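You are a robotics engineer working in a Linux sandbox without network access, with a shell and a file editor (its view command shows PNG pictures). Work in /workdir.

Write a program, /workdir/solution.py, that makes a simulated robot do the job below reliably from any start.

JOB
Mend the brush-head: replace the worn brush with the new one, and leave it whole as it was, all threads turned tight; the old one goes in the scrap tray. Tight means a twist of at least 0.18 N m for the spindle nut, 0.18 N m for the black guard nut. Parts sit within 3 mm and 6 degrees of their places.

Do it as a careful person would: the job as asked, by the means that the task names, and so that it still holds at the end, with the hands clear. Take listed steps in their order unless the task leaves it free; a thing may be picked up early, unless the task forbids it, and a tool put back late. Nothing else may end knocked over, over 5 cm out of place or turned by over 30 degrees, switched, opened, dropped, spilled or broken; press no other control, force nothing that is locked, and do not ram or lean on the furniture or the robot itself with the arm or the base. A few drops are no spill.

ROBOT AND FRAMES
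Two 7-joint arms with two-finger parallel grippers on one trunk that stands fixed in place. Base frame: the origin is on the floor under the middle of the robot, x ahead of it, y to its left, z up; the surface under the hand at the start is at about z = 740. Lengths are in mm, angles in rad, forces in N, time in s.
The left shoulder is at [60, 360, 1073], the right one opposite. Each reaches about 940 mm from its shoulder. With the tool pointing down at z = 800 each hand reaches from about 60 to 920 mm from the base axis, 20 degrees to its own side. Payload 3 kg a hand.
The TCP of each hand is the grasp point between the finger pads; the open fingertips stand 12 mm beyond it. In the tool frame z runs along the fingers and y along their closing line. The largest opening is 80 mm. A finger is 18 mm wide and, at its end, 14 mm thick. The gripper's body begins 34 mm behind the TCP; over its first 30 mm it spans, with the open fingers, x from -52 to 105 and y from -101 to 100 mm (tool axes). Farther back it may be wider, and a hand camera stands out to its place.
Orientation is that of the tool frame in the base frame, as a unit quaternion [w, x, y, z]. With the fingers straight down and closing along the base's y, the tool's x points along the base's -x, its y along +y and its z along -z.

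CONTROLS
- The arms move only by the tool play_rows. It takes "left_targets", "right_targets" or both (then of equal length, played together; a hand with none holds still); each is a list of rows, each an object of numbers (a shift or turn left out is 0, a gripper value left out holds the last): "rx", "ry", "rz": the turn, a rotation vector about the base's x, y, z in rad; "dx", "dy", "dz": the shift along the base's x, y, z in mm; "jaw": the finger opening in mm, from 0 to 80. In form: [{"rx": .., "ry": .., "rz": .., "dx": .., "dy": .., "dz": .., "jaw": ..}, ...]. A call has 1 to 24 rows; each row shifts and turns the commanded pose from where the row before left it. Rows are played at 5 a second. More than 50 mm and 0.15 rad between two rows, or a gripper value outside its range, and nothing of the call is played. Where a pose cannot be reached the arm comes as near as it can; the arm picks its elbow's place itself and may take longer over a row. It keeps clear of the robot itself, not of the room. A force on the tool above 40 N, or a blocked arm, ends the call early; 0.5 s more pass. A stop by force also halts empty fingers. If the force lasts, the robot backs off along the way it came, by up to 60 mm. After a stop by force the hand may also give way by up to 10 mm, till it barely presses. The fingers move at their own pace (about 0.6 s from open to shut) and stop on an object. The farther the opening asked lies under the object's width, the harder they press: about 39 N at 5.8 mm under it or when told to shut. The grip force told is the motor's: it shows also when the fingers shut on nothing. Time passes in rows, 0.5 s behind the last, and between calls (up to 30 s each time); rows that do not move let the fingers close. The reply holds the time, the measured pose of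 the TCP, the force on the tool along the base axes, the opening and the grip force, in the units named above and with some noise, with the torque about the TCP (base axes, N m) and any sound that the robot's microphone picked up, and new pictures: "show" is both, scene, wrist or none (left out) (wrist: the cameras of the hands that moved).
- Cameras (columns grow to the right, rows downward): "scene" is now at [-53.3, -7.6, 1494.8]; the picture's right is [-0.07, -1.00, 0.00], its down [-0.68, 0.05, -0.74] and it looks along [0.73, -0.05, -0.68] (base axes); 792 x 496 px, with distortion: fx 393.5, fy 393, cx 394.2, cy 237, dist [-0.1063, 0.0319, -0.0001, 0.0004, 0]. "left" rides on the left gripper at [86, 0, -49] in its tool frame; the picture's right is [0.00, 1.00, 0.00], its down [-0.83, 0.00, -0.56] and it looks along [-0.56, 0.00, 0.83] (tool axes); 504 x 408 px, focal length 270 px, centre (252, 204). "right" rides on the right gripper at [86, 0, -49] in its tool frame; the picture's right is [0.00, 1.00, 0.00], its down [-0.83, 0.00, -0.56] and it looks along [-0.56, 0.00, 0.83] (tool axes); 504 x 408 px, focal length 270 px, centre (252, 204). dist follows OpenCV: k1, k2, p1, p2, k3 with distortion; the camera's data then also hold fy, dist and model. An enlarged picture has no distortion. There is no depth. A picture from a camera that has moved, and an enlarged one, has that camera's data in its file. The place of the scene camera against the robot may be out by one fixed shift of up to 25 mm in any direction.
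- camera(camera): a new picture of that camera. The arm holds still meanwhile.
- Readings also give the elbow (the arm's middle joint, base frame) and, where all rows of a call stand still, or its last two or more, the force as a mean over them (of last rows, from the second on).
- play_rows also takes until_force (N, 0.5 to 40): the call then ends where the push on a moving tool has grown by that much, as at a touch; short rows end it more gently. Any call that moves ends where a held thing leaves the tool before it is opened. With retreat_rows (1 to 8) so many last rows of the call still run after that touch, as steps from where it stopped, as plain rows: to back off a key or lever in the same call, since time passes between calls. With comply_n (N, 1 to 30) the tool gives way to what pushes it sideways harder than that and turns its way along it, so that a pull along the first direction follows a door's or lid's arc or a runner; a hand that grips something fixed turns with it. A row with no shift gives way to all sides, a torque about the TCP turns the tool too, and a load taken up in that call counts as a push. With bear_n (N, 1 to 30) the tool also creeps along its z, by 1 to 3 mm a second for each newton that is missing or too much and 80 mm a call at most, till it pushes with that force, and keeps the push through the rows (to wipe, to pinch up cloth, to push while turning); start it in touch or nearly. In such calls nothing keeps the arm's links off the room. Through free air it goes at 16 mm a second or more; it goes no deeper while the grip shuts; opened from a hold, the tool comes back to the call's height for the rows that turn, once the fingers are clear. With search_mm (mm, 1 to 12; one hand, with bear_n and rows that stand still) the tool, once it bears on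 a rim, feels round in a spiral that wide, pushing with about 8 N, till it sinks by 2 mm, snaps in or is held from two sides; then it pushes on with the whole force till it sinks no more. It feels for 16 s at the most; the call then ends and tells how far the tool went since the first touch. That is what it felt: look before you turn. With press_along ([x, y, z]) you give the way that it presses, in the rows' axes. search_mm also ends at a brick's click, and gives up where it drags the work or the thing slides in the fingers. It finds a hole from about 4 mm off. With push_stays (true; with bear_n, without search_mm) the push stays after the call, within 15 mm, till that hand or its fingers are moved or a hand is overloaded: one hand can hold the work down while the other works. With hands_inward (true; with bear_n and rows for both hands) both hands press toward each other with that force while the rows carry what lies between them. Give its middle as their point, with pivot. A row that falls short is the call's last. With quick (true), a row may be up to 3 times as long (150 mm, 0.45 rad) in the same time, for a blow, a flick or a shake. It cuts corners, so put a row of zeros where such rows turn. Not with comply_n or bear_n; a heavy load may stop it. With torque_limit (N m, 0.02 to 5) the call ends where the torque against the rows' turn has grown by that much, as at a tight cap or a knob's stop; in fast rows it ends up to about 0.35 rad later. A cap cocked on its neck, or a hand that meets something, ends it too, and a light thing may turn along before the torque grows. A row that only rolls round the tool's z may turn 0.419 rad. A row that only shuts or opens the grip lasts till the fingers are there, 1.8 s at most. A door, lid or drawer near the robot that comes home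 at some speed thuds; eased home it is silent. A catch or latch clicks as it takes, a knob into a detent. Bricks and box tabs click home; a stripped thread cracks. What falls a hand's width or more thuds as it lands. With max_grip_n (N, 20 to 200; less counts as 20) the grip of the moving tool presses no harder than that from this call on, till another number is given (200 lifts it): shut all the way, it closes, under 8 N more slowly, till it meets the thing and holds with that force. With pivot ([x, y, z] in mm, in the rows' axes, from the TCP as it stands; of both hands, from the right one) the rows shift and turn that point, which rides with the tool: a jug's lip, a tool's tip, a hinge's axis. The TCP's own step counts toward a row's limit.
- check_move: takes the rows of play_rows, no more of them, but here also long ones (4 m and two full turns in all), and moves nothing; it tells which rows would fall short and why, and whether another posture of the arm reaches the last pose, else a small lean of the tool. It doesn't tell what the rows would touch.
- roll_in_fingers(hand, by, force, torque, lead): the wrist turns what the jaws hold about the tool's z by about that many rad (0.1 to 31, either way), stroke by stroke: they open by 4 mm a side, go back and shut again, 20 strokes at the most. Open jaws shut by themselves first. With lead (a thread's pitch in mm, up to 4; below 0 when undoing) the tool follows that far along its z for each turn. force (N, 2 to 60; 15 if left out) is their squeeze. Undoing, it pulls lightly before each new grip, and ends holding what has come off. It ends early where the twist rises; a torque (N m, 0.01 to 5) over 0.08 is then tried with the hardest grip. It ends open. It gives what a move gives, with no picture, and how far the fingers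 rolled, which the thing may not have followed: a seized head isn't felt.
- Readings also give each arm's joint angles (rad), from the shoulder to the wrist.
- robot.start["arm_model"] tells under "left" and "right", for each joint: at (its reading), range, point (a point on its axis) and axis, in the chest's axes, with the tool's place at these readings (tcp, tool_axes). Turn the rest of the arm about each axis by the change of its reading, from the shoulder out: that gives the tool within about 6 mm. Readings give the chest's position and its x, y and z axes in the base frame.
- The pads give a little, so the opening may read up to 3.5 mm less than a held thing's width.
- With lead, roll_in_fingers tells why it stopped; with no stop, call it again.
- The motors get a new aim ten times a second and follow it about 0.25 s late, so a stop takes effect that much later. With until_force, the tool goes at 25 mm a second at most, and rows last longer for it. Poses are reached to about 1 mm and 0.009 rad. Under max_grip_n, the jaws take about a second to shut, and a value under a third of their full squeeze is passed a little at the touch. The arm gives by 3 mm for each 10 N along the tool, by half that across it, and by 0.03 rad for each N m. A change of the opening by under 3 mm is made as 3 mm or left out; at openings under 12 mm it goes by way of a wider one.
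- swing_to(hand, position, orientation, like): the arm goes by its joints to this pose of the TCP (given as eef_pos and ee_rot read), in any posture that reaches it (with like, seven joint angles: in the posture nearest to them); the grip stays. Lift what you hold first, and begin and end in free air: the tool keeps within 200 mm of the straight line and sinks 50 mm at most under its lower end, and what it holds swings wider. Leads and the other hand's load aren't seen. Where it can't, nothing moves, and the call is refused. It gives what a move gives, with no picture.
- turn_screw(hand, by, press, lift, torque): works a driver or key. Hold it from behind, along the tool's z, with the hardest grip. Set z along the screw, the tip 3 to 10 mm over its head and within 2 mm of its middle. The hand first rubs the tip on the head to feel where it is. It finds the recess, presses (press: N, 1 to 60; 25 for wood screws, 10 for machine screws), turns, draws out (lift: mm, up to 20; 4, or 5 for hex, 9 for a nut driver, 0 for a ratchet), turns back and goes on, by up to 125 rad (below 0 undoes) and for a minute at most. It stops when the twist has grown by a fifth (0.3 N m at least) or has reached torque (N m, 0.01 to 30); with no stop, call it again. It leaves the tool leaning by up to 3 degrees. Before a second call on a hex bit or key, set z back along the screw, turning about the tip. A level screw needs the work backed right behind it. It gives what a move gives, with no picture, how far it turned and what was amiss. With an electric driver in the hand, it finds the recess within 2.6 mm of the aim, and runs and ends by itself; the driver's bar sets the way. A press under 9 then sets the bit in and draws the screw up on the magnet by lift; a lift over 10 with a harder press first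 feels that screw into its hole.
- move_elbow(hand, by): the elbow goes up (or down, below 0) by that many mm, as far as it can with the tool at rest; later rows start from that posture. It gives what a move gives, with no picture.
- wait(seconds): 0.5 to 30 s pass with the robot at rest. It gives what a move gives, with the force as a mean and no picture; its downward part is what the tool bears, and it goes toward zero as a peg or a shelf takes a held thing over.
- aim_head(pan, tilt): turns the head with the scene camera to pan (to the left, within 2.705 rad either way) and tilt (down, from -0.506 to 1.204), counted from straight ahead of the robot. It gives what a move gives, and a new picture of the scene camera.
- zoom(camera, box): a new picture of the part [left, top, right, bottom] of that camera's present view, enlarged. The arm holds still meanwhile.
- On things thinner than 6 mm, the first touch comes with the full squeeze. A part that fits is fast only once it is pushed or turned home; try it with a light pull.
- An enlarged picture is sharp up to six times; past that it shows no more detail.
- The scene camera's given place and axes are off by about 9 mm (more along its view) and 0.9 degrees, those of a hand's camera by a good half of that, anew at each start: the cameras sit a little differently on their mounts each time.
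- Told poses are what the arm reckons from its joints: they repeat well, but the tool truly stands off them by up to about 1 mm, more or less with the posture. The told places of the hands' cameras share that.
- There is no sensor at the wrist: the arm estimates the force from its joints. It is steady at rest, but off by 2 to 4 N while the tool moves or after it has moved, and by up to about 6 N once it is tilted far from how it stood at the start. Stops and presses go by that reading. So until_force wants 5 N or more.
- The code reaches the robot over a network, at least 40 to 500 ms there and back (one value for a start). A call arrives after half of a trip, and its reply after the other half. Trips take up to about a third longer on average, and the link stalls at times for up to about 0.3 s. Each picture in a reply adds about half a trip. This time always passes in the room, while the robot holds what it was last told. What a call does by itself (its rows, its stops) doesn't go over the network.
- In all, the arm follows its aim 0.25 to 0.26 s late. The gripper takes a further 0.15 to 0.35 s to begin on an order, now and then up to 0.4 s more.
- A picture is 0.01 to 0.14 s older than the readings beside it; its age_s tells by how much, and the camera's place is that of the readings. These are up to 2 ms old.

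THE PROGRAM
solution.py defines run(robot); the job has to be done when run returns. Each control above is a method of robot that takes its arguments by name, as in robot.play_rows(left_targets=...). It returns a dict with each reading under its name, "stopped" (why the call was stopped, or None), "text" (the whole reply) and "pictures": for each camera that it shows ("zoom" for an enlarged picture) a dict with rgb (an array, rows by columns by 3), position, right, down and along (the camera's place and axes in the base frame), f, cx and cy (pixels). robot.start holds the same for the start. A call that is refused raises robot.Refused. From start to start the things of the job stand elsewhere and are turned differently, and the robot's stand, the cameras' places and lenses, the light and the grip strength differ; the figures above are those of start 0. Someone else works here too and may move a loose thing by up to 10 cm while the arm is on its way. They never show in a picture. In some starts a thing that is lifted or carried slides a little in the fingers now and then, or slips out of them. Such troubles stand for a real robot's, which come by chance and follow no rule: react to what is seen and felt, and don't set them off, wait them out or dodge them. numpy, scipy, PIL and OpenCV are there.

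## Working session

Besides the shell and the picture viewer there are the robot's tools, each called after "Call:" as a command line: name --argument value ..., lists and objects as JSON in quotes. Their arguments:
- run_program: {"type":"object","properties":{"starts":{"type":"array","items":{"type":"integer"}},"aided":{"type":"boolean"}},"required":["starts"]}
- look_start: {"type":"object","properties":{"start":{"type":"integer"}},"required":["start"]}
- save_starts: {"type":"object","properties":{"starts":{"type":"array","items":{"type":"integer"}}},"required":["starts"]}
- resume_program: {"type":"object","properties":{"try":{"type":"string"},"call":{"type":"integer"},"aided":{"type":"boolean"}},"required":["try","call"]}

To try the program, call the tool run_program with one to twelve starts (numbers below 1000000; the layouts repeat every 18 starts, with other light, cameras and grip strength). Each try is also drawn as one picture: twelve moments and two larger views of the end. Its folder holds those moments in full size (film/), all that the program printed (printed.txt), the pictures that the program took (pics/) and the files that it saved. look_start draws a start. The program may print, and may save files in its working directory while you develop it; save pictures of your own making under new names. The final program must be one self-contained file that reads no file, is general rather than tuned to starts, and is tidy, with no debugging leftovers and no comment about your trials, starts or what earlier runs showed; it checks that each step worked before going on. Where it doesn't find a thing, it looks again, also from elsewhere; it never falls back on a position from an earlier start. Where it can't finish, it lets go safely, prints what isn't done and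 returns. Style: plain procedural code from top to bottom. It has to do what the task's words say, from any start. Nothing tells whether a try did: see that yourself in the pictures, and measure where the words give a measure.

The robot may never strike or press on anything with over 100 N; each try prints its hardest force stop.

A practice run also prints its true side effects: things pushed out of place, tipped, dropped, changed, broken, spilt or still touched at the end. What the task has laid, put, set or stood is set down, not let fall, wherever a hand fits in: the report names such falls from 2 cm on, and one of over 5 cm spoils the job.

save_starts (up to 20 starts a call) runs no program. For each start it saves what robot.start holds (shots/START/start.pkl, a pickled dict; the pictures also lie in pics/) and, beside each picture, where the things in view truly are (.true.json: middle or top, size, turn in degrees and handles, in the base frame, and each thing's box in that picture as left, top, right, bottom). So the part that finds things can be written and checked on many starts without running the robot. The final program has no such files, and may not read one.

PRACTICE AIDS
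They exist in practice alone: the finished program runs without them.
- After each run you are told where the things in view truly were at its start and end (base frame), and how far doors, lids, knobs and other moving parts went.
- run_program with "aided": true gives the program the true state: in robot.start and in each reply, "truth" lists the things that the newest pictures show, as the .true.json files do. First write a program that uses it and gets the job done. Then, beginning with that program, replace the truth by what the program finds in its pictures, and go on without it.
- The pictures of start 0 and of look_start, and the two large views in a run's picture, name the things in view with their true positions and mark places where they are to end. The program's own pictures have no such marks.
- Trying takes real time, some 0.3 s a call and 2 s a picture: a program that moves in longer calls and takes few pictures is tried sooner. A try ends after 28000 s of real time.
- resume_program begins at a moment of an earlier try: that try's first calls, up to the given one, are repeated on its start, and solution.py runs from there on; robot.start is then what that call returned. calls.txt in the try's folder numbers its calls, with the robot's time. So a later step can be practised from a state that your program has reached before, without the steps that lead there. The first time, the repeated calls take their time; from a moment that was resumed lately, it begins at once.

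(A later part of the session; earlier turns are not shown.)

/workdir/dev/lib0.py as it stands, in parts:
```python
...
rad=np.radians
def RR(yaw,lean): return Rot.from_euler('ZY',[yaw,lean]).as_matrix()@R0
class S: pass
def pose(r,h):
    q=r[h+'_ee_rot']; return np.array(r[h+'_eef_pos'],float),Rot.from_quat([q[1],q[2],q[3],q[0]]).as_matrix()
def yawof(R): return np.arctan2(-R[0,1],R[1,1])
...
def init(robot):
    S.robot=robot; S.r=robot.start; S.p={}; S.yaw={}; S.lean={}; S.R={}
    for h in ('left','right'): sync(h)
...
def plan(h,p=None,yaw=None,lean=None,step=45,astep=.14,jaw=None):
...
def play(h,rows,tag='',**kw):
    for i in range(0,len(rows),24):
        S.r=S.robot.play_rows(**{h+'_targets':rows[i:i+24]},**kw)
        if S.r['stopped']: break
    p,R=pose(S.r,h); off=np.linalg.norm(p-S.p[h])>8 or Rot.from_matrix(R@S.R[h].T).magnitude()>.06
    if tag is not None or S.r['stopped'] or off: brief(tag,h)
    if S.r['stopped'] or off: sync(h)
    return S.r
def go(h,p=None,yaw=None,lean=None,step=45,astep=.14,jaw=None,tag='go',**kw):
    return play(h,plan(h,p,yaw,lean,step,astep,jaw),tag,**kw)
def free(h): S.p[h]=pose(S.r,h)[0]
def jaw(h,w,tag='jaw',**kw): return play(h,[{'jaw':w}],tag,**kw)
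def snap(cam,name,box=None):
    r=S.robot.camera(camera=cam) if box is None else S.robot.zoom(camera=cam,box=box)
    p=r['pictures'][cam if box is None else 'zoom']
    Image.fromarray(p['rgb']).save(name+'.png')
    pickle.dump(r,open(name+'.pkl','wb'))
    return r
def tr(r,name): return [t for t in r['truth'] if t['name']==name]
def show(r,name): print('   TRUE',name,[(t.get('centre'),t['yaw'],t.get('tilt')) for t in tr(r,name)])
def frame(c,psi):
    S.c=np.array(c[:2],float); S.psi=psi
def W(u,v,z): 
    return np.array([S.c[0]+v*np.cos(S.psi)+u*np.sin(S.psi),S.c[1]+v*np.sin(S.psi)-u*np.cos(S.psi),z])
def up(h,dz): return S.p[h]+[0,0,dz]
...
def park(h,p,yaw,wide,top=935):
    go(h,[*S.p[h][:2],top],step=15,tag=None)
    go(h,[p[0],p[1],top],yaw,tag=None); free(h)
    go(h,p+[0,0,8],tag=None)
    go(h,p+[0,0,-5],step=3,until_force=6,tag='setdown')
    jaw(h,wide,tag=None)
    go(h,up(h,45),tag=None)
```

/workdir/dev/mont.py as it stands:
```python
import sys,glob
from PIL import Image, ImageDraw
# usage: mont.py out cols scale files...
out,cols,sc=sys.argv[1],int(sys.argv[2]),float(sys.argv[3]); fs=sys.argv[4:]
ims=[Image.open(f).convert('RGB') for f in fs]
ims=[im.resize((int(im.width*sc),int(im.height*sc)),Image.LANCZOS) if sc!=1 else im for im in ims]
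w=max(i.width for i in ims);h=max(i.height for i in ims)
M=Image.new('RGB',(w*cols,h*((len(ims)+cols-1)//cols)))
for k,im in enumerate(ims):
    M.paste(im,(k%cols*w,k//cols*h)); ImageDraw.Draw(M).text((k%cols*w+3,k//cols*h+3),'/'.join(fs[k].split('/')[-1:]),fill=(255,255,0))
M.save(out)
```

Call:
resume_program --try "runs/006_start2" --call 187 --aided true

```text
start 2: the program ran to its end; ended at 407 s after 41 calls; force stops 0; side effects: none; picture: runs/007_start2/film.png
truly, at the start (base frame, mm): new brush middle [630.0, 284.0, 766.0], turned 67.0 degrees; green brush middle [626.0, 10.0, 840.0], turned -89.0 degrees; steel flange middle [626.0, 10.0, 859.0], turned -89.0 degrees; brush guard middle [626.0, 10.0, 891.0], turned -89.0 degrees; spindle nut middle [626.0, 10.0, 872.0], turned -89.0 degrees; black guard nut middle [624.0, 88.0, 897.0], turned -89.0 degrees; black guard nut middle [628.0, -68.0, 897.0], turned -89.0 degrees; worn brush middle [626.0, 10.0, 800.0], turned -89.0 degrees; scrap tray top [708.0, -268.0, 756.0], turned -89.0 degrees; scrap tray middle [708.0, -268.0, 764.0], turned -89.0 degrees; polisher gearbox middle [626.0, 10.0, 826.0], turned -89.0 degrees; brush-head leaflet middle [885.0, 262.0, 873.0], turned -89.0 degrees; polisher kit board middle [631.0, 10.0, 751.0], turned -89.0 degrees
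truly, at the end (base frame, mm): new brush middle [630.0, 284.0, 766.0], turned 67.0 degrees; blue spacer middle [626.0, 10.0, 820.0], turned -89.0 degrees; green brush middle [550.0, -281.0, 766.0], turned -89.0 degrees; steel flange middle [669.0, -149.0, 757.0], turned 0.0 degrees; brush guard middle [430.0, -213.0, 747.0], turned -89.0 degrees; spindle nut middle [538.0, -122.0, 759.0], turned -22.0 degrees; black guard nut middle [425.0, 17.0, 747.0], turned 66.0 degrees; black guard nut middle [427.0, -53.0, 747.0], turned -11.0 degrees; worn brush middle [626.0, 10.0, 800.0], turned -89.0 degrees; polisher gearbox middle [626.0, 10.0, 826.0], turned -89.0 degrees; polisher kit board middle [631.0, 10.0, 751.0], turned -89.0 degrees; scrap tray middle [708.0, -268.0, 764.0], turned -89.0 degrees; brush-head leaflet middle [885.0, 262.0, 873.0], turned -89.0 degrees
 0)]
go: t=373.1 p=[ 669.  -150.1  942.1] e=[-0.1 -0.5 -0.7] yaw=90 eR=[1. 1. 0.] F=[0.9 0.5 -0.3] Tz=0.13 w=44.3 g=0 q=[-0.5  0.7  1.   1.8 -0.7  1.1 -0.8]  
go: t=376.3 p=[625.8  10.4 929.7] e=[-0.2  0.4 -0.3] yaw=-179 eR=[-7.  1. -1.] F=[1.0 -2.2 0.4] Tz=0.33 w=44.3 g=0 q=[-0.2  0.6  0.9  2.  -1.8  0.8 -1.3]  
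go: t=377.6 p=[625.8  10.4 899.6] e=[-0.2  0.4 -0.4] yaw=-179 eR=[-4.  1. -2.] F=[0.3 -0.9 1.2] Tz=0.28 w=44.3 g=0 q=[-0.2  0.7  0.9  2.  -1.9  0.8 -1.2]  
go: t=380.5 p=[626.5   9.6 858.9] e=[ 0.5 -0.4  0.9] yaw=-179 eR=[-5.  4. -5.] F=[0.4 -0.2 1.7] Tz=0.21 w=44.3 g=0 q=[-0.1  0.8  0.8  1.9 -1.9  0.8 -1.2]  
jaw: t=383.2 p=[626.5   9.6 859. ] e=[ 0.5 -0.4  1. ] yaw=-179 eR=[-5.  4. -5.] F=[0.4 -0.1 1.8] Tz=0.2 w=29.2 g=41 q=[-0.1  0.8  0.8  1.9 -1.9  0.8 -1.2]  
go: t=385.8 p=[626.6   9.9 918.3] e=[ 0.6 -0.1  0.3] yaw=-179 eR=[-5.  4. -5.] F=[0.4 -0.5 -1.3] Tz=0.12 w=29.2 g=40 q=[-0.2  0.7  0.9  2.  -1.8  0.8 -1.3]  
   TRUE green brush [([626.0, 10.0, 899.0], -89.0, 0)]
setdown: t=392.5 p=[ 550.9 -281.1  784.6] e=[-0.2  0.3  5.6] yaw=-179 eR=[-4.  3. -2.] F=[0.1 -1.4 2.8] Tz=0.38 w=29.2 g=41 q=[-0.7  0.6  0.8  2.4 -2.7  0.6 -0.7] stopped in row 5 (right hand): the force on the tool changed by as much as  
   TRUE green brush [([550.0, -281.0, 766.0], -89.0, 0)]
go: t=396.3 p=[ 550.6 -281.4  939.5] e=[-0.3 -0.3 -0.1] yaw=-179 eR=[-4.  3. -2.] F=[0.7 -0.5 0.1] Tz=0.11 w=44.0 g=0 q=[-0.8  0.1  0.9  2.4 -2.5  0.1 -0.6]  
go: t=398.4 p=[625.9   9.8 929.8] e=[-0.1 -0.2 -0.2] yaw=-179 eR=[-5.  1.  2.] F=[-0.1 -0.9 0.7] Tz=0.23 w=44.0 g=0 q=[-0.2  0.6  0.9  2.  -1.8  0.8 -1.3]  
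go: t=399.9 p=[626.   10.6 880.1] e=[0.  0.6 0.1] yaw=-179 eR=[-0. -4.  6.] F=[0.4 0.0 1.1] Tz=0.06 w=44.0 g=0 q=[-0.2  0.7  0.9  2.  -1.9  0.8 -1.2]  
   TRUE blue spacer [([626.0, 10.0, 820.0], -89.0, 0)]
[{'name': 'blue spacer', 'centre': [626.0, 10.0, 820.0], 'size': [28.0, 27.0, 12.0], 'yaw': -89.0, 'tilt': 0, 'foot_top_z': [814.0, 826.0]}]
go: t=403.1 p=[626.2   8.8 829.5] e=[ 0.2 -1.2 -0.5] yaw=-179 eR=[-0. -4.  6.] F=[0.4 -0.6 0.6] Tz=0.27 w=44.0 g=0 q=[-0.1  0.8  0.8  1.9 -2.   0.8 -1.1]  
go: t=405.4 p=[626.1   9.9 817.2] e=[ 0.1 -0.1 17.2] yaw=-179 eR=[-0. -4.  6.] F=[0.2 -0.1 2.3] Tz=0.17 w=44.0 g=0 q=[-0.1  0.9  0.8  1.9 -2.   0.8 -1.1] stopped in row 7 (right hand): the force on the tool changed by as much as  
go: t=406.5 p=[626.4   9.4 896.4] e=[ 0.3 -0.5 -0.8] yaw=-179 eR=[-0.  2.  0.] F=[0.1 0.6 0.4] Tz=0.11 w=44.0 g=0 q=[-0.2  0.7  0.9  2.  -1.9  0.8 -1.2]
```

```bash
cd /workdir; d=$(ls -d runs/* | tail -1); echo $d; cut -c1-240 $d/printed.txt | head -20; cd $d;  python3 ../../dev/mont.py /tmp/a.png 4 0.75 flange[1-3].png green?.png spacer?.png; python3 ../../dev/mont.py /tmp/b.png 1 0.7 green2s.png
```

```text
runs/007_start2
go: t=357.0 p=[ 449.6  480.7 1099.5] e=[-0.4  0.7 -0.5] yaw=-0 eR=[-4. -4. -2.] F=[-1.9 1.4 0.7] Tz=-0.02 w=79.9 g=0 q=[-0.1 -0.5 -0.2  2.5 -0.1  1.1 -0.2]  
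go: t=358.5 p=[625.4   9.3 870.4] e=[-0.6 -0.7 -0.1] yaw=1 eR=[ 0.  0. -2.] F=[0.3 0.8 0.7] Tz=-0.01 w=44.3 g=0 q=[-0.   0.8  0.7  1.7 -0.6  0.9  0.9]  
jaw: t=359.7 p=[625.7   9.4 870. ] e=[-0.3 -0.6 -0.5] yaw=1 eR=[-2. -0.  0.] F=[0.1 0.4 1.2] Tz=0.0 w=27.3 g=41 q=[-0.   0.8  0.7  1.7 -0.6  0.9  0.9]  
go: t=361.6 p=[626.1   9.8 895.6] e=[ 0.1 -0.2  0.1] yaw=1 eR=[ 0.  0. -2.] F=[0.1 1.3 -1.5] Tz=-0.05 w=27.3 g=41 q=[-0.   0.7  0.7  1.7 -0.6  1.   0.9]  
   TRUE steel flange [([626.0, 10.0, 885.0], -89.0, 0)]
setdown: t=369.4 p=[ 669.1 -149.6  767.8] e=[ 0.3 -0.3  4.3] yaw=90 eR=[ 2. -3. -6.] F=[0.2 0.6 1.2] Tz=0.07 w=27.3 g=41 q=[-0.4  1.   0.8  1.7 -0.9  0.8 -0.7] stopped in row 5 (right hand): the force on the tool changed by as much as  
   TRUE steel flange [([669.0, -149.0, 757.0], 0.0, 0)]
go: t=373.1 p=[ 669.  -150.1  942.1] e=[-0.1 -0.5 -0.7] yaw=90 eR=[1. 1. 0.] F=[0.9 0.5 -0.3] Tz=0.13 w=44.3 g=0 q=[-0.5  0.7  1.   1.8 -0.7  1.1 -0.8]  
go: t=376.3 p=[625.8  10.4 929.7] e=[-0.2  0.4 -0.3] yaw=-179 eR=[-7.  1. -1.] F=[1.0 -2.2 0.4] Tz=0.33 w=44.3 g=0 q=[-0.2  0.6  0.9  2.  -1.8  0.8 -1.3]  
go: t=377.6 p=[625.8  10.4 899.6] e=[-0.2  0.4 -0.4] yaw=-179 eR=[-4.  1. -2.] F=[0.3 -0.9 1.2] Tz=0.28 w=44.3 g=0 q=[-0.2  0.7  0.9  2.  -1.9  0.8 -1.2]  
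go: t=380.5 p=[626.5   9.6 858.9] e=[ 0.5 -0.4  0.9] yaw=-179 eR=[-5.  4. -5.] F=[0.4 -0.2 1.7] Tz=0.21 w=44.3 g=0 q=[-0.1  0.8  0.8  1.9 -1.9  0.8 -1.2]  
jaw: t=383.2 p=[626.5   9.6 859. ] e=[ 0.5 -0.4  1. ] yaw=-179 eR=[-5.  4. -5.] F=[0.4 -0.1 1.8] Tz=0.2 w=29.2 g=41 q=[-0.1  0.8  0.8  1.9 -1.9  0.8 -1.2]  
go: t=385.8 p=[626.6   9.9 918.3] e=[ 0.6 -0.1  0.3] yaw=-179 eR=[-5.  4. -5.] F=[0.4 -0.5 -1.3] Tz=0.12 w=29.2 g=40 q=[-0.2  0.7  0.9  2.  -1.8  0.8 -1.3]  
   TRUE green brush [([626.0, 10.0, 899.0], -89.0, 0)]
setdown: t=392.5 p=[ 550.9 -281.1  784.6] e=[-0.2  0.3  5.6] yaw=-179 eR=[-4.  3. -2.] F=[0.1 -1.4 2.8] Tz=0.38 w=29.2 g=41 q=[-0.7  0.6  0.8  2.4 -2.7  0.6 -0.7] stopped in row 5 (right hand): the force on the tool changed by as much as  
   TRUE green brush [([550.0, -281.0, 766.0], -89.0, 0)]
go: t=396.3 p=[ 550.6 -281.4  939.5] e=[-0.3 -0.3 -0.1] yaw=-179 eR=[-4.  3. -2.] F=[0.7 -0.5 0.1] Tz=0.11 w=44.0 g=0 q=[-0.8  0.1  0.9  2.4 -2.5  0.1 -0.6]  
go: t=398.4 p=[625.9   9.8 929.8] e=[-0.1 -0.2 -0.2] yaw=-179 eR=[-5.  1.  2.] F=[-0.1 -0.9 0.7] Tz=0.23 w=44.0 g=0 q=[-0.2  0.6  0.9  2.  -1.8  0.8 -1.3]  
go: t=399.9 p=[626.   10.6 880.1] e=[0.  0.6 0.1] yaw=-179 eR=[-0. -4.  6.] F=[0.4 0.0 1.1] Tz=0.06 w=44.0 g=0 q=[-0.2  0.7  0.9  2.  -1.9  0.8 -1.2]  
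   TRUE blue spacer [([626.0, 10.0, 820.0], -89.0, 0)]
```

View /tmp/a.png

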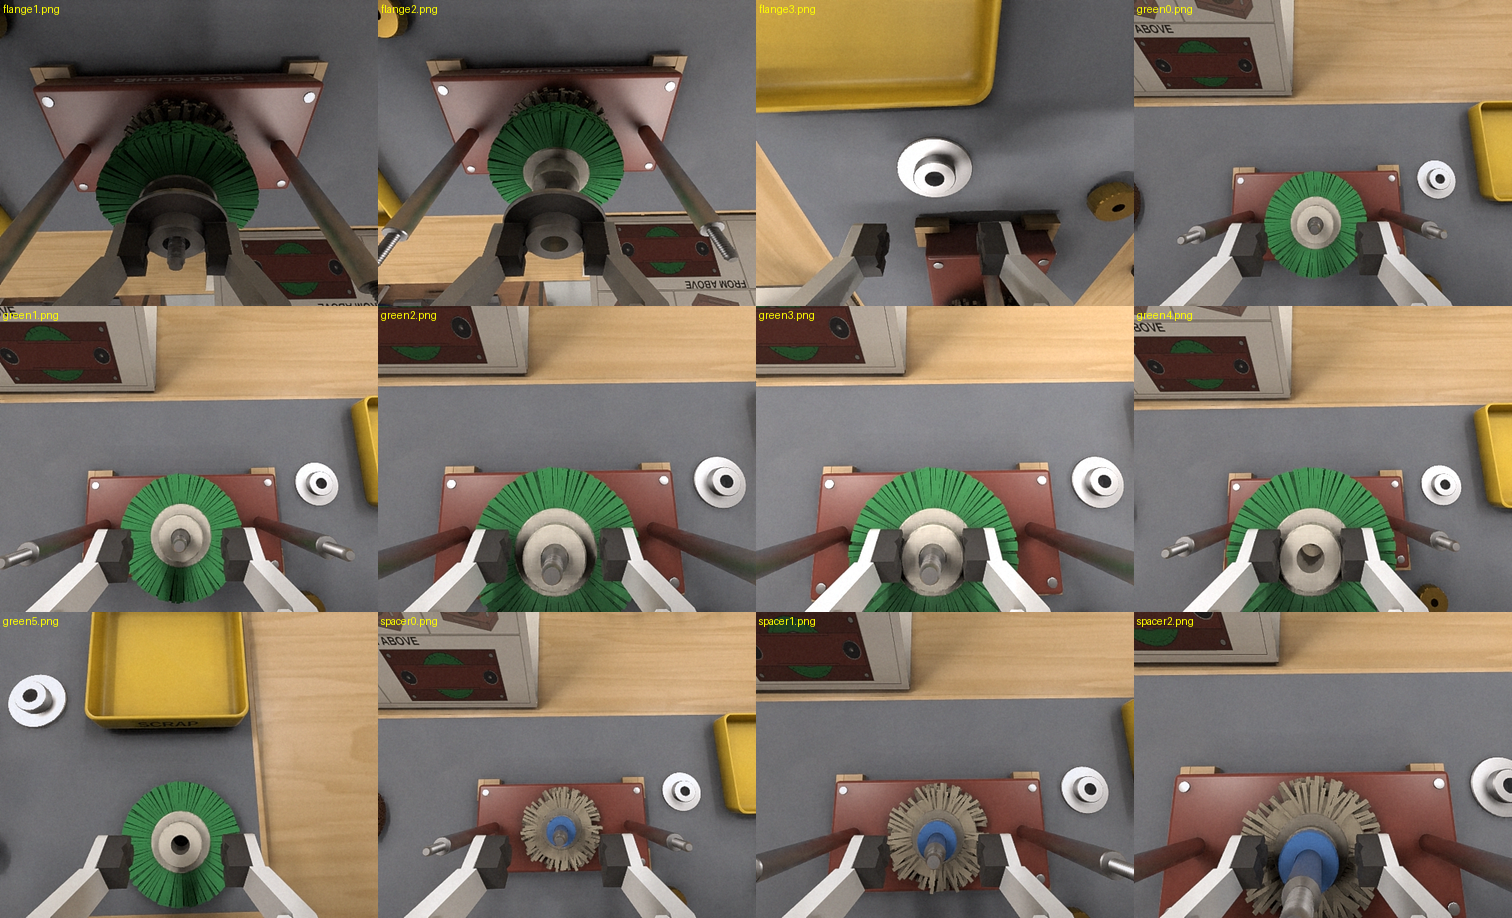

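```bash
cd /workdir; tail -2 runs/007_start2/calls.txt
cat > dev/t1.py <<'EOF'
def insert(h,z0,z1,name,wide=44,off=(0,0)):
    go(h,[*S.p[h][:2],940],tag=None)
    go(h,W(off[0],off[1],940),tag=None); free(h)
    go(h,W(off[0],off[1],z0),tag=None); free(h); snap(h,name+'_over')
    go(h,W(off[0],off[1],z1-4),step=5,until_force=7,tag='insert')
    jaw(h,wide,tag=None); show(S.r,name)
    go(h,[*S.p[h][:2],930],tag=None); snap(h,name+'_on')
def pick(h,p,yaw,lean,name,wide=44):
    go(h,[*S.p[h][:2],940],tag=None)
    go(h,[p[0],p[1],940],yaw,lean,jaw=wide,tag=None); free(h)
    go(h,p+[0,0,40],tag=None); free(h); snap(h,name+'_pick')
    go(h,p+[0,0,0],step=12,tag=None)
    jaw(h,0,max_grip_n=40,tag='grip '+name)
    go(h,up(h,20),step=10,tag=None); snap(h,name+'_held'); show(S.r,name)
def run(robot):
    init(robot); h='right'
    frame([626,10],rad(1)); back=S.psi+rad(180)
    go(h,W(0,0,830.5),step=12)
    jaw(h,0); 
    go(h,up(h,75),step=10); snap(h,'spacer4'); show(S.r,'blue spacer')
    park(h,W(195,-120,768.5),back,44,top=940); snap(h,'spacer5'); show(S.r,'blue spacer')
    go(h,up(h,130))
    go(h,W(0,0,930)); free(h)
    go(h,W(0,0,870)); free(h); snap(h,'worn1')
    go(h,W(0,0,818.5),step=12)
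    jaw(h,0); 
    go(h,up(h,105),step=10); snap(h,'worn4'); show(S.r,'worn brush')
    park(h,W(279,65,789),back,44,top=940); snap(h,'worn5'); show(S.r,'worn brush')
    go(h,up(h,130)); go(h,[520,-330,1000])
    h='left'
    pick(h,np.array([630,284,784.5]),S.psi-rad(180),rad(45),'new brush')
    insert(h,914,818.5,'new brush',off=(1.5,1.5))
    go(h,[520,400,1000])
    h='right'
    pick(h,np.array(tr(snap('scene','s1'),'blue spacer')[0]['centre'])+[0,0,10.5],back,rad(45),'blue spacer')
    insert(h,898,830.5,'blue spacer',off=(-2,0))
    pick(h,np.array([550,-281,784.5]),back,rad(45),'green brush')
    insert(h,914,858.5,'green brush',off=(0,3))
    pick(h,np.array([669,-149,768.5]),rad(90),0,'steel flange')
    go(h,up(h,150)); go(h,None,S.psi)
    insert(h,898,870.5,'steel flange')
    pick(h,np.array([538,-122,765.5]),rad(90),0,'spindle nut')
    go(h,up(h,150)); go(h,W(0,0,935),rad(200)); free(h)
    go(h,W(0,0,895)); free(h); snap(h,'snut_over')
EOF
cat dev/lib0.py dev/t1.py > solution.py
```

```text
227 405.4 s play_rows
228 406.5 s play_rows
```

Call:
resume_program --try "runs/007_start2" --call 228 --aided true

```text
start 2: the program ran to its end; ended at 555 s after 108 calls; force stops 0; side effects: ph nut is still touched; picture: runs/008_start2/film.png
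truly, at the start (base frame, mm): new brush middle [630.0, 284.0, 766.0], turned 67.0 degrees; green brush middle [626.0, 10.0, 840.0], turned -89.0 degrees; steel flange middle [626.0, 10.0, 859.0], turned -89.0 degrees; brush guard middle [626.0, 10.0, 891.0], turned -89.0 degrees; spindle nut middle [626.0, 10.0, 872.0], turned -89.0 degrees; black guard nut middle [624.0, 88.0, 897.0], turned -89.0 degrees; black guard nut middle [628.0, -68.0, 897.0], turned -89.0 degrees; worn brush middle [626.0, 10.0, 800.0], turned -89.0 degrees; scrap tray top [708.0, -268.0, 756.0], turned -89.0 degrees; scrap tray middle [708.0, -268.0, 764.0], turned -89.0 degrees; polisher gearbox middle [626.0, 10.0, 826.0], turned -89.0 degrees; brush-head leaflet middle [885.0, 262.0, 873.0], turned -89.0 degrees; polisher kit board middle [631.0, 10.0, 751.0], turned -89.0 degrees
truly, at the end (base frame, mm): new brush middle [626.0, 10.0, 800.0], turned 76.0 degrees; blue spacer middle [625.0, 10.0, 820.0], turned -49.0 degrees; green brush middle [626.0, 10.0, 840.0], turned -81.0 degrees; steel flange middle [626.0, 10.0, 859.0], turned -88.0 degrees; brush guard middle [430.0, -213.0, 747.0], turned -89.0 degrees; spindle nut middle [625.0, 10.0, 889.0], turned 88.0 degrees; black guard nut middle [425.0, 17.0, 747.0], turned 66.0 degrees; black guard nut middle [427.0, -53.0, 747.0], turned -11.0 degrees; worn brush middle [696.0, -268.0, 770.0], turned -85.0 degrees; scrap tray top [708.0, -268.0, 756.0], turned -89.0 degrees; polisher gearbox middle [626.0, 10.0, 826.0], turned -89.0 degrees; polisher kit board middle [631.0, 10.0, 751.0], turned -89.0 degrees; scrap tray middle [708.0, -268.0, 764.0], turned -89.0 degrees; brush-head leaflet middle [885.0, 262.0, 873.0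], turned -89.0 degrees
yaw=-179 eR=[ 4.  1. -1.] F=[0.8 -1.4 2.1] Tz=0.29 w=27.0 g=41 q=[ 0.8  0.5 -0.4  2.4 -2.7  0.4  0. ]  
   TRUE blue spacer [([509.0, -186.0, 778.0], -89.0, 0)]
insert: t=491.0 p=[626.1  11.2 876.3] e=[ 0.1 -0.8 49.8] yaw=-179 eR=[ 4.  1. -1.] F=[-0.7 -1.2 0.8] Tz=0.25 w=27.0 g=41 q=[ 1.   0.6 -0.5  1.9 -1.5  0.2 -1.1] stopped in row 7 (right hand): the force on the tool changed by as much as  
   TRUE blue spacer [([626.0, 9.0, 820.0], -49.0, 0)]
grip green brush: t=502.7 p=[ 549.6 -280.7  785. ] e=[-0.4  0.3  0.5] yaw=-179 eR=[1. 1. 0.] F=[0.2 -0.7 1.2] Tz=0.2 w=28.9 g=42 q=[-0.   0.4  0.2  2.4 -2.9  0.5 -0.2]  
   TRUE green brush [([550.0, -281.0, 786.0], -84.0, 0)]
insert: t=510.2 p=[629.2  10.5 907.1] e=[ 0.2  0.4 52.6] yaw=-179 eR=[1. 1. 0.] F=[0.3 -0.4 -0.1] Tz=0.03 w=28.9 g=41 q=[ 0.3  0.5  0.3  2.  -1.6  0.5 -1.2] stopped in row 4 (right hand): the force on the tool changed by as much as  
   TRUE green brush [([626.0, 10.0, 840.0], -81.0, 0)]
grip steel flange: t=521.5 p=[ 670.1 -149.6  768.2] e=[ 1.1 -0.6 -0.3] yaw=90 eR=[-3.  0.  0.] F=[0.5 -0.8 1.8] Tz=0.08 w=27.3 g=41 q=[ 0.1  0.8  0.3  1.8 -0.3  0.6 -1. ]  
   TRUE steel flange [([669.0, -149.0, 777.0], 0.0, 0)]
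go: t=524.4 p=[ 669.5 -149.4  938.9] e=[ 0.5 -0.4  0.4] yaw=90 eR=[-4.  1.  0.] F=[0.9 -0.4 -1.7] Tz=0.02 w=27.3 g=41 q=[ 0.   0.5  0.4  1.8 -0.2  0.9 -1.1]  
go: t=527.6 p=[ 669.7 -149.3  939.1] e=[ 0.7 -0.3  0.6] yaw=1 eR=[-2.  4.  5.] F=[0.3 -0.2 -0.9] Tz=0.0 w=27.3 g=40 q=[ 0.2  0.4  0.1  1.8 -0.1  0.9  0.4]  
insert: t=535.0 p=[626.4   9.8 870.1] e=[ 0.4 -0.2  3.6] yaw=1 eR=[2. 2. 7.] F=[-0.1 0.2 2.2] Tz=0.12 w=27.3 g=41 q=[ 0.4  0.6  0.2  1.7 -0.1  0.8  0.6] stopped in row 7 (right hand): the force on the tool changed by as much as  
   TRUE steel flange [([626.0, 10.0, 859.0], -88.0, 0)]
grip spindle nut: t=547.5 p=[ 538.  -121.6  765.4] e=[ 0.   0.4 -0.1] yaw=90 eR=[-1. -4. -3.] F=[-0.5 -0.8 1.8] Tz=0.04 w=29.2 g=41 q=[ 0.2  0.6  0.2  2.2 -0.3  0.4 -0.9]  
   TRUE spindle nut [([537.0, -122.0, 779.0], -22.0, 0)]
go: t=550.4 p=[ 537.4 -121.4  935.1] e=[-0.6  0.6 -0.4] yaw=90 eR=[ 0.  0. -3.] F=[1.1 -0.5 -1.1] Tz=0.02 w=29.2 g=41 q=[ 0.1  0.2  0.4  2.3 -0.1  0.7 -1. ]  
go: t=553.9 p=[626.3  10.2 935.5] e=[0.3 0.2 0.5] yaw=-160 eR=[ 2. -2. -5.] F=[-0.7 -0.8 0.0] Tz=0.0 w=29.2 g=41 q=[ 0.1  0.6  0.6  1.7 -0.4  1.  -2.7]  
go: t=554.8 p=[625.2  10.1 895.6] e=[-0.8  0.1  0.6] yaw=-160 eR=[ 3. -4. -5.] F=[0.7 -0.1 0.6] Tz=-0.04 w=29.2 g=41 q=[ 0.1  0.7  0.6  1.7 -0.5  0.9 -2.6]
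```

```bash
cd /workdir; d=$(ls -d runs/* | tail -1); echo $d; tail -1 $d/calls.txt; cut -c1-200 $d/printed.txt | grep -v '^go' | head -22; cd $d;  python3 ../../dev/mont.py /tmp/a.png 5 0.6 $(ls -tr *.png | grep -v -e film -e s1)
```

```text
runs/008_start2
336 554.9 s camera
jaw: t=410.9 p=[624.8  10.  830.9] e=[-1.2  0.   0.4] yaw=-179 eR=[-0. -2.  2.] F=[0.0 -0.5 1.0] Tz=0.1 w=27.0 g=41 q=[-0.1  0.8  0.8  1.9 -2.   0.8 -1.1]  
   TRUE blue spacer []
setdown: t=419.6 p=[ 509.3 -186.4  768.6] e=[-0.1  0.7  5.1] yaw=-179 eR=[-2. -0. -3.] F=[1.0 -1.0 2.4] Tz=0.17 w=27.0 g=41 q=[-0.5  0.6  0.8  2.5 -2.5  0.8 -0.7] stopped in row 5 (right hand): the fo
   TRUE blue spacer [([510.0, -186.0, 758.0], -89.0, 0)]
jaw: t=430.2 p=[625.9  10.1 818.9] e=[-0.1  0.1  0.4] yaw=-179 eR=[-3. -0. -3.] F=[1.0 -0.2 1.1] Tz=0.01 w=28.9 g=41 q=[-0.1  0.9  0.8  1.9 -2.   0.8 -1.1]  
   TRUE worn brush [([626.0, 10.0, 905.0], -89.0, 0)]
setdown: t=439.6 p=[ 696.1 -268.1  789.4] e=[ 0.2 -0.3  5.4] yaw=-179 eR=[-2. -2. -3.] F=[0.3 -0.8 2.7] Tz=0.27 w=28.9 g=40 q=[-0.6  0.9  0.7  2.  -2.4  0.5 -1.1] stopped in row 5 (right hand): the fo
   TRUE worn brush [([696.0, -268.0, 770.0], -85.0, 0)]
grip new brush: t=459.1 p=[629.9 284.7 784.2] e=[-0.1  0.7 -0.3] yaw=-179 eR=[-6. -1.  2.] F=[-3.1 -0.8 0.5] Tz=0.02 w=28.4 g=41 q=[-0.1  0.6  0.2  2.1 -2.7  0.4 -0.4]  
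   TRUE new brush [([630.0, 285.0, 786.0], 67.0, 0)]
insert: t=468.0 p=[628.    9.6 890.5] e=[ 0.5  1.1 76. ] yaw=-179 eR=[ 2.  1. -1.] F=[-2.5 1.1 1.0] Tz=-0.29 w=28.1 g=40 q=[ 0.5  0.5  0.1  2.  -1.6  0.4 -1.1] stopped in row 7 (left hand): the force 
   TRUE new brush [([626.0, 10.0, 800.0], 76.0, 0)]
grip blue spacer: t=482.6 p=[ 510.1 -186.2  769.1] e=[ 0.1 -0.2  0.6] yaw=-179 eR=[ 4.  1. -1.] F=[0.8 -1.4 2.1] Tz=0.29 w=27.0 g=41 q=[ 0.8  0.5 -0.4  2.4 -2.7  0.4  0. ]  
   TRUE blue spacer [([509.0, -186.0, 778.0], -89.0, 0)]
insert: t=491.0 p=[626.1  11.2 876.3] e=[ 0.1 -0.8 49.8] yaw=-179 eR=[ 4.  1. -1.] F=[-0.7 -1.2 0.8] Tz=0.25 w=27.0 g=41 q=[ 1.   0.6 -0.5  1.9 -1.5  0.2 -1.1] stopped in row 7 (right hand): the force
   TRUE blue spacer [([626.0, 9.0, 820.0], -49.0, 0)]
grip green brush: t=502.7 p=[ 549.6 -280.7  785. ] e=[-0.4  0.3  0.5] yaw=-179 eR=[1. 1. 0.] F=[0.2 -0.7 1.2] Tz=0.2 w=28.9 g=42 q=[-0.   0.4  0.2  2.4 -2.9  0.5 -0.2]  
   TRUE green brush [([550.0, -281.0, 786.0], -84.0, 0)]
insert: t=510.2 p=[629.2  10.5 907.1] e=[ 0.2  0.4 52.6] yaw=-179 eR=[1. 1. 0.] F=[0.3 -0.4 -0.1] Tz=0.03 w=28.9 g=41 q=[ 0.3  0.5  0.3  2.  -1.6  0.5 -1.2] stopped in row 4 (right hand): the force on
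   TRUE green brush [([626.0, 10.0, 840.0], -81.0, 0)]
grip steel flange: t=521.5 p=[ 670.1 -149.6  768.2] e=[ 1.1 -0.6 -0.3] yaw=90 eR=[-3.  0.  0.] F=[0.5 -0.8 1.8] Tz=0.08 w=27.3 g=41 q=[ 0.1  0.8  0.3  1.8 -0.3  0.6 -1. ]  
   TRUE steel flange [([669.0, -149.0, 777.0], 0.0, 0)]Traceback (most recent call last):
  File "/workdir/runs/008_start2/../../dev/mont.py", line 5, in <module>
    ims=[Image.open(f).convert('RGB') for f in fs]
         ~~~~~~~~~~^^^
    fp = builtins.open(filename, "rb")
FileNotFoundError: [Errno 2] No such file or directory: 'new'
```

View /tmp/a.png

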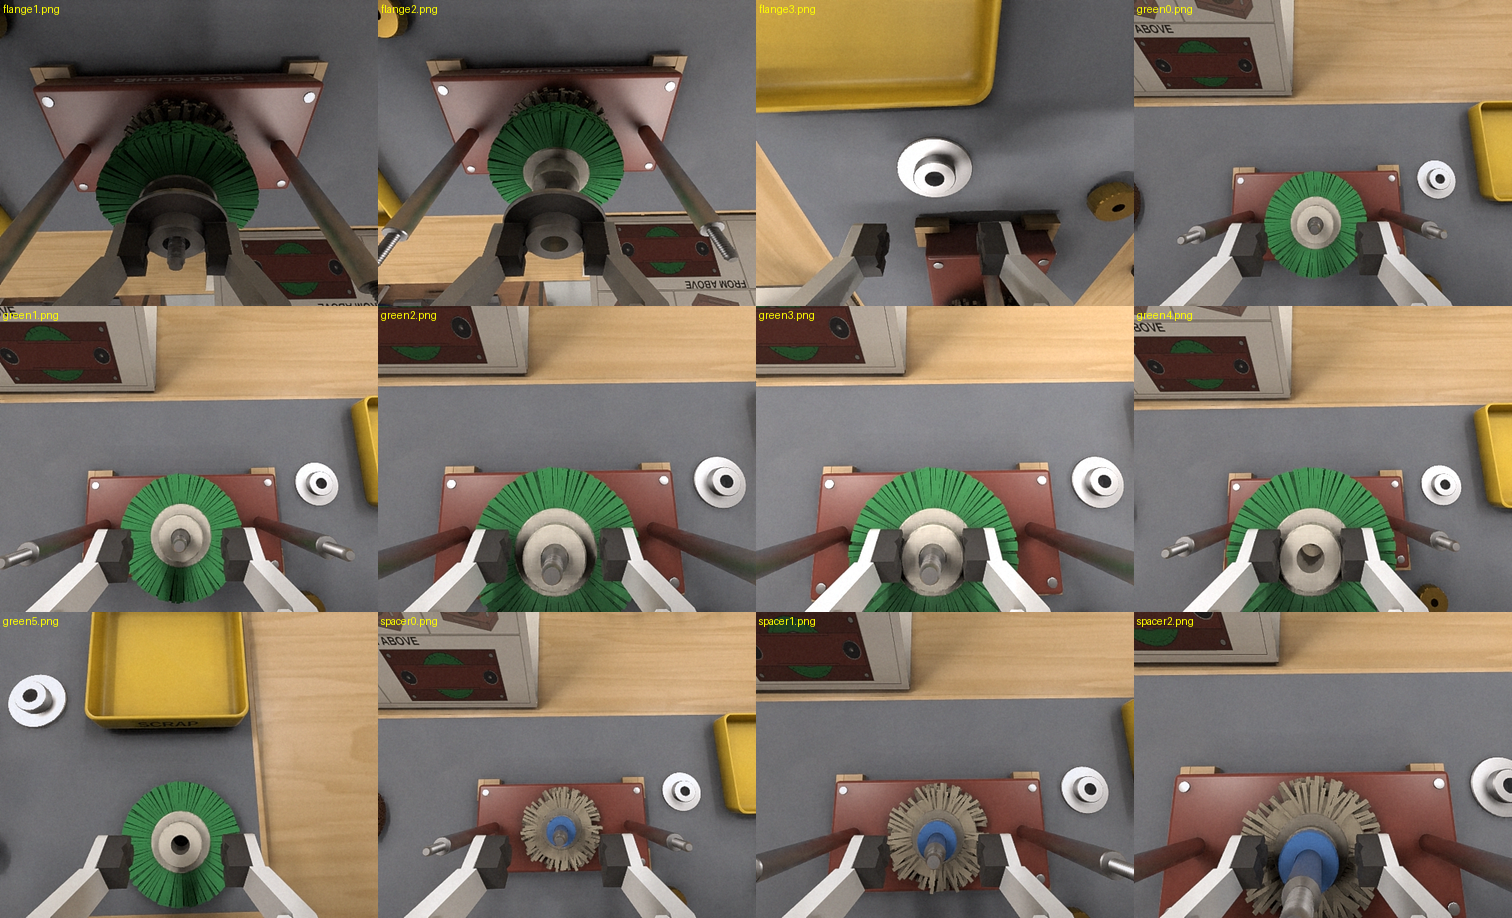

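```bash
cd /workdir
cd runs/008_start2; for f in *\ *; do mv "$f" "${f// /_}"; done; python3 ../../dev/mont.py /tmp/a.png 5 0.6 spacer4.png spacer5.png worn*.png new_brush*.png blue*.png green*over.png steel*pick.png steel*over.png spindle*.png snut_over.png; cd ../..
cat > dev/t1.py <<'EOF'
def tz(h,n=3):
    v=[]
    for i in range(n):
        S.r=S.robot.wait(seconds=.5); v.append(S.r[h+'_wrist_torque'][2])
    return v
def run(robot):
    init(robot); h='right'
    frame([626,10],rad(1))
    S.r=robot.wait(seconds=.5) if 'right_eef_pos' not in robot.start else S.r
EOF
python3 - <<'EOF'
s=open('/workdir/dev/lib0.py').read()
s=s.replace("S.robot=robot; S.r=robot.start;","S.robot=robot; S.r=robot.start if 'right_eef_pos' in robot.start else robot.wait(seconds=.5);")
s=s.replace("def snap(cam,name,box=None):\n","def snap(cam,name,box=None):\n    name=name.replace(' ','_')\n")
open('/workdir/dev/lib0.py','w').write(s)
EOF
cat > dev/t1.py <<'EOF'
def tz(h,n=3):
    v=[]
    for i in range(n):
        S.r=S.robot.wait(seconds=.5); v.append(S.r[h+'_wrist_torque'][2])
    return v
def run(robot):
    init(robot); h='right'
    frame([626,10],rad(1)); S.yaw[h]=rad(200)
    print(tz(h,6))
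    go(h,W(0,0,880),step=3,until_force=6,tag='touch'); show(S.r,'spindle nut')
    go(h,up(h,-1),tag=None)
    for k in range(12):
        go(h,up(h,-.9),rad(-40),astep=.41,tag='turn',torque_limit=.25); show(S.r,'spindle nut')
        if S.r['stopped']: break
        if k<2:
            go(h,up(h,4),tag='pull'); go(h,up(h,-4),tag=None)
        play(h,[{'jaw':40}]+plan(h,None,rad(200),astep=.41)+[{'jaw':0}],None)
    print(tz(h))
    jaw(h,40,tag=None); print('open',tz(h)); go(h,None,rad(120),astep=.41,tag=None); print('open',tz(h)); jaw(h,0,max_grip_n=70); print(tz(h))
    for k in range(16):
        go(h,None,S.yaw[h]-.04,tag=None); a=S.r[h+'_wrist_torque'][2]
        print(k,round(np.degrees(yawof(pose(S.r,h)[1])),1),a,tz(h,2),[(t['yaw'],t['centre'][2]) for t in tr(S.r,'spindle nut')],[t['yaw'] for t in tr(S.r,'polisher gearbox')],[l for l in S.r['text'].split('\n') if 'sound' in l or 'crack' in l])
EOF
cat dev/lib0.py dev/t1.py > solution.py
```

```text
(no output)
```

View /tmp/a.png

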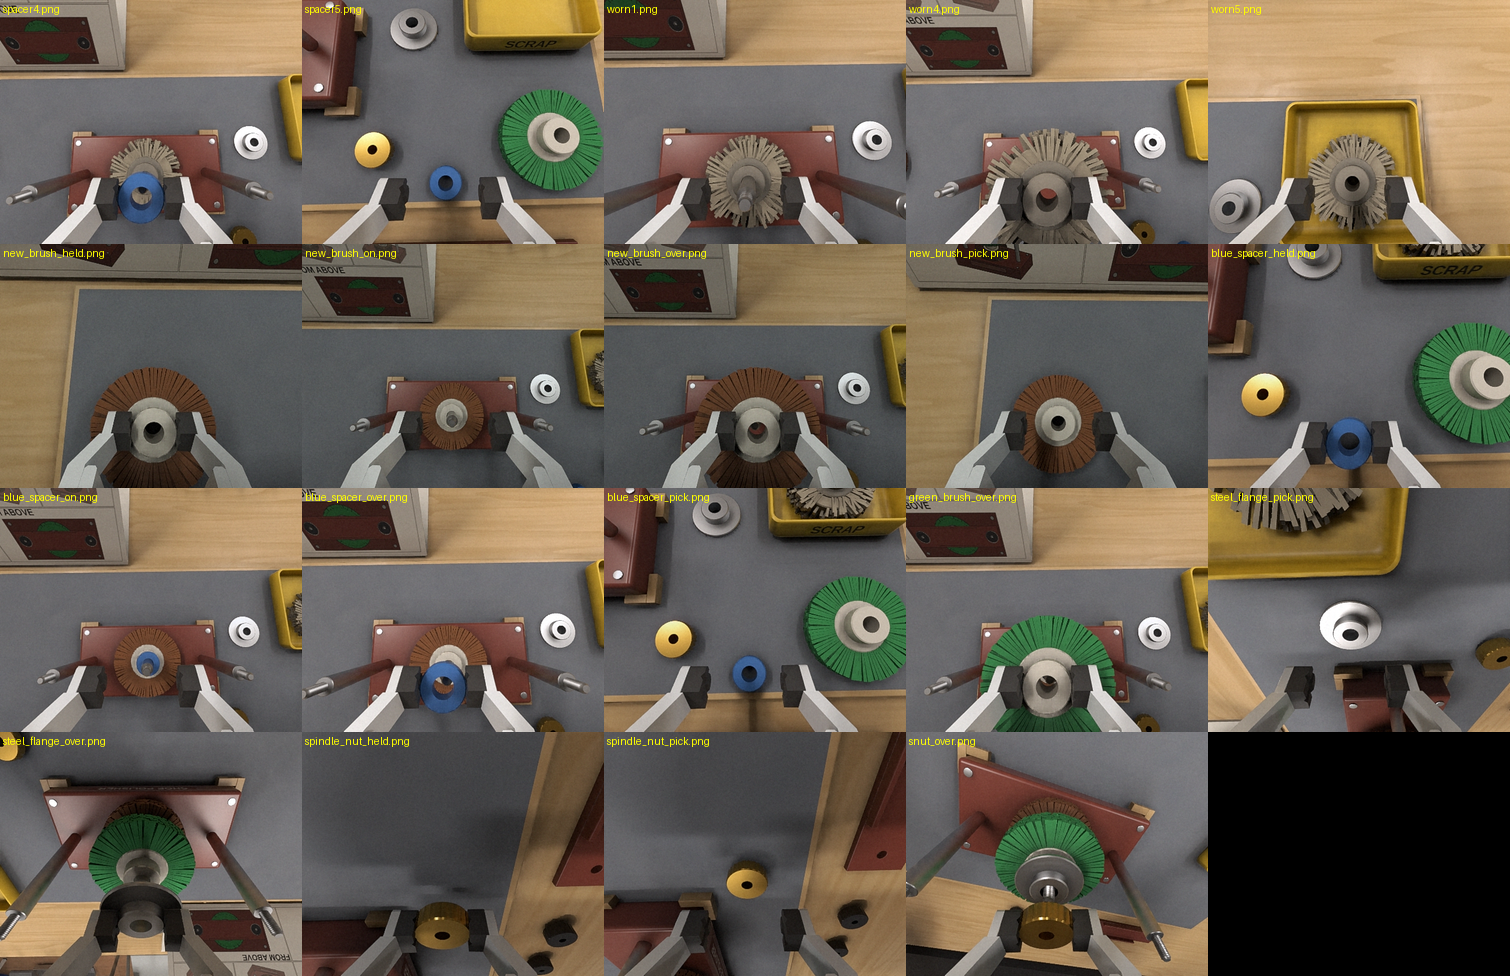

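Call:
resume_program --try "runs/008_start2" --call 336 --aided true

```text
start 2: the program ran to its end; ended at 678 s after 86 calls; force stops 1, the hardest at 56 N; side effects: ph head is still touched; picture: runs/009_start2/film.png
truly, at the start (base frame, mm): new brush middle [630.0, 284.0, 766.0], turned 67.0 degrees; green brush middle [626.0, 10.0, 840.0], turned -89.0 degrees; steel flange middle [626.0, 10.0, 859.0], turned -89.0 degrees; brush guard middle [626.0, 10.0, 891.0], turned -89.0 degrees; spindle nut middle [626.0, 10.0, 872.0], turned -89.0 degrees; black guard nut middle [624.0, 88.0, 897.0], turned -89.0 degrees; black guard nut middle [628.0, -68.0, 897.0], turned -89.0 degrees; worn brush middle [626.0, 10.0, 800.0], turned -89.0 degrees; scrap tray top [708.0, -268.0, 756.0], turned -89.0 degrees; scrap tray middle [708.0, -268.0, 764.0], turned -89.0 degrees; polisher gearbox middle [626.0, 10.0, 826.0], turned -89.0 degrees; brush-head leaflet middle [885.0, 262.0, 873.0], turned -89.0 degrees; polisher kit board middle [631.0, 10.0, 751.0], turned -89.0 degrees
truly, at the end (base frame, mm): new brush middle [626.0, 11.0, 800.0], turned 69.0 degrees; green brush middle [626.0, 10.0, 840.0], turned -82.0 degrees; steel flange middle [626.0, 11.0, 859.0], turned -89.0 degrees; brush guard middle [430.0, -213.0, 747.0], turned -89.0 degrees; spindle nut middle [538.0, -122.0, 759.0], turned -22.0 degrees; black guard nut middle [425.0, 17.0, 747.0], turned 66.0 degrees; black guard nut middle [427.0, -53.0, 747.0], turned -11.0 degrees; worn brush middle [696.0, -268.0, 770.0], turned -88.0 degrees; scrap tray top [708.0, -268.0, 756.0], turned -89.0 degrees; polisher gearbox middle [626.0, 11.0, 826.0], turned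 -89.0 degrees; polisher kit board middle [631.0, 10.0, 751.0], turned -89.0 degrees; scrap tray middle [708.0, -268.0, 764.0], turned -89.0 degrees; brush-head leaflet middle [885.0, 262.0, 873.0], turned -89.0 degrees
dle nut [([538.0, -122.0, 759.0], -22.0, 0)]
pull: t=575.5 p=[626.6   9.6 885.5] e=[ 0.3 -0.9 -3.7] yaw=-41 eR=[ -3.  -1. -11.] F=[1.3 -2.3 -5.8] Tz=-0.07 w=7.0 g=41 q=[ 0.7  0.6 -0.2  1.7  0.1  0.8  1.2]  ['stops so far: 1 the hardest at 56 N']
turn: t=585.8 p=[626.5   9.7 884.1] e=[ 0.2 -0.8 -0.2] yaw=-40 eR=[-1. -2. -9.] F=[-1.4 -4.0 3.9] Tz=0.01 w=7.0 g=41 q=[ 0.7  0.6 -0.2  1.7  0.1  0.8  1.2]  ['stops so far: 1 the hardest at 56 N']
   TRUE spindle nut [([538.0, -122.0, 759.0], -22.0, 0)]
turn: t=593.8 p=[626.6   9.6 883.3] e=[ 0.3 -0.9 -0.1] yaw=-40 eR=[ 1. -0. -7.] F=[-1.4 -3.9 3.2] Tz=0.06 w=7.3 g=41 q=[ 0.7  0.6 -0.2  1.7  0.1  0.8  1.2]  ['stops so far: 1 the hardest at 56 N']
   TRUE spindle nut [([538.0, -122.0, 759.0], -22.0, 0)]
turn: t=602.0 p=[626.3   9.9 881.8] e=[ 0.  -0.6 -0.7] yaw=-40 eR=[ 2.  1. -4.] F=[-0.8 -3.1 3.6] Tz=0.11 w=7.0 g=41 q=[ 0.7  0.6 -0.2  1.7  0.1  0.8  1.2]  ['stops so far: 1 the hardest at 56 N']
   TRUE spindle nut [([538.0, -122.0, 759.0], -22.0, 0)]
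turn: t=610.3 p=[626.4  10.6 880.6] e=[ 0.1  0.1 -1. ] yaw=41 eR=[   2.   -3. 1419.] F=[0.3 -1.3 0.6] Tz=0.15 w=7.3 g=41 q=[ 0.5  0.6  0.1  1.7 -0.1  0.8 -0.1] stopped in row 8 (right hand): the torque grew by the amount asked; the com ['stops so far: 1 the hardest at 56 N']
   TRUE spindle nut [([538.0, -122.0, 759.0], -22.0, 0)]
[0.08, 0.08, 0.12]
open [-0.01, -0.01, -0.03]
open [-0.01, -0.01, -0.01]
jaw: t=624.6 p=[626.   10.4 880.7] e=[-0.4 -0.2  0.1] yaw=119 eR=[ 3. -4. -9.] F=[-0.7 0.1 1.1] Tz=-0.03 w=7.3 g=41 q=[ 0.2  0.6  0.4  1.7 -0.3  0.8 -1.3]  ['stops so far: 1 the hardest at 56 N']
[-0.02, 0.0, -0.02]
0 117.5 0.11 [0.09, 0.07] [(-22.0, 759.0)] [-89.0] []
1 115.3 0.23 [0.18, 0.2] [(-22.0, 759.0)] [-89.0] []
2 112.8 -0.02 [-0.02, -0.03] [(-22.0, 759.0)] [-89.0] []
3 110.5 0.06 [0.01, 0.05] [(-22.0, 759.0)] [-89.0] []
4 108.2 -0.02 [-0.05, -0.08] [(-22.0, 759.0)] [-89.0] []
5 106.0 0.14 [0.1, 0.14] [(-22.0, 759.0)] [-89.0] []
6 103.6 0.15 [0.15, 0.12] [(-22.0, 759.0)] [-89.0] []
7 101.4 0.1 [0.1, 0.07] [(-22.0, 759.0)] [-89.0] []
8 99.1 0.07 [0.06, 0.05] [(-22.0, 759.0)] [-89.0] []
9 97.1 0.08 [0.09, 0.02] [(-22.0, 759.0)] [-89.0] []
10 94.6 0.14 [0.12, 0.11] [(-22.0, 759.0)] [-89.0] []
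11 92.1 -0.05 [-0.01, -0.02] [(-22.0, 759.0)] [-89.0] []
12 90.2 0.16 [0.13, 0.17] [(-22.0, 759.0)] [-89.0] []
13 87.6 -0.04 [-0.03, -0.05] [(-22.0, 759.0)] [-89.0] []
14 85.4 0.06 [0.03, 0.08] [(-22.0, 759.0)] [-89.0] []
15 83.2 0.06 [0.06, 0.05] [(-22.0, 759.0)] [-89.0] []
```

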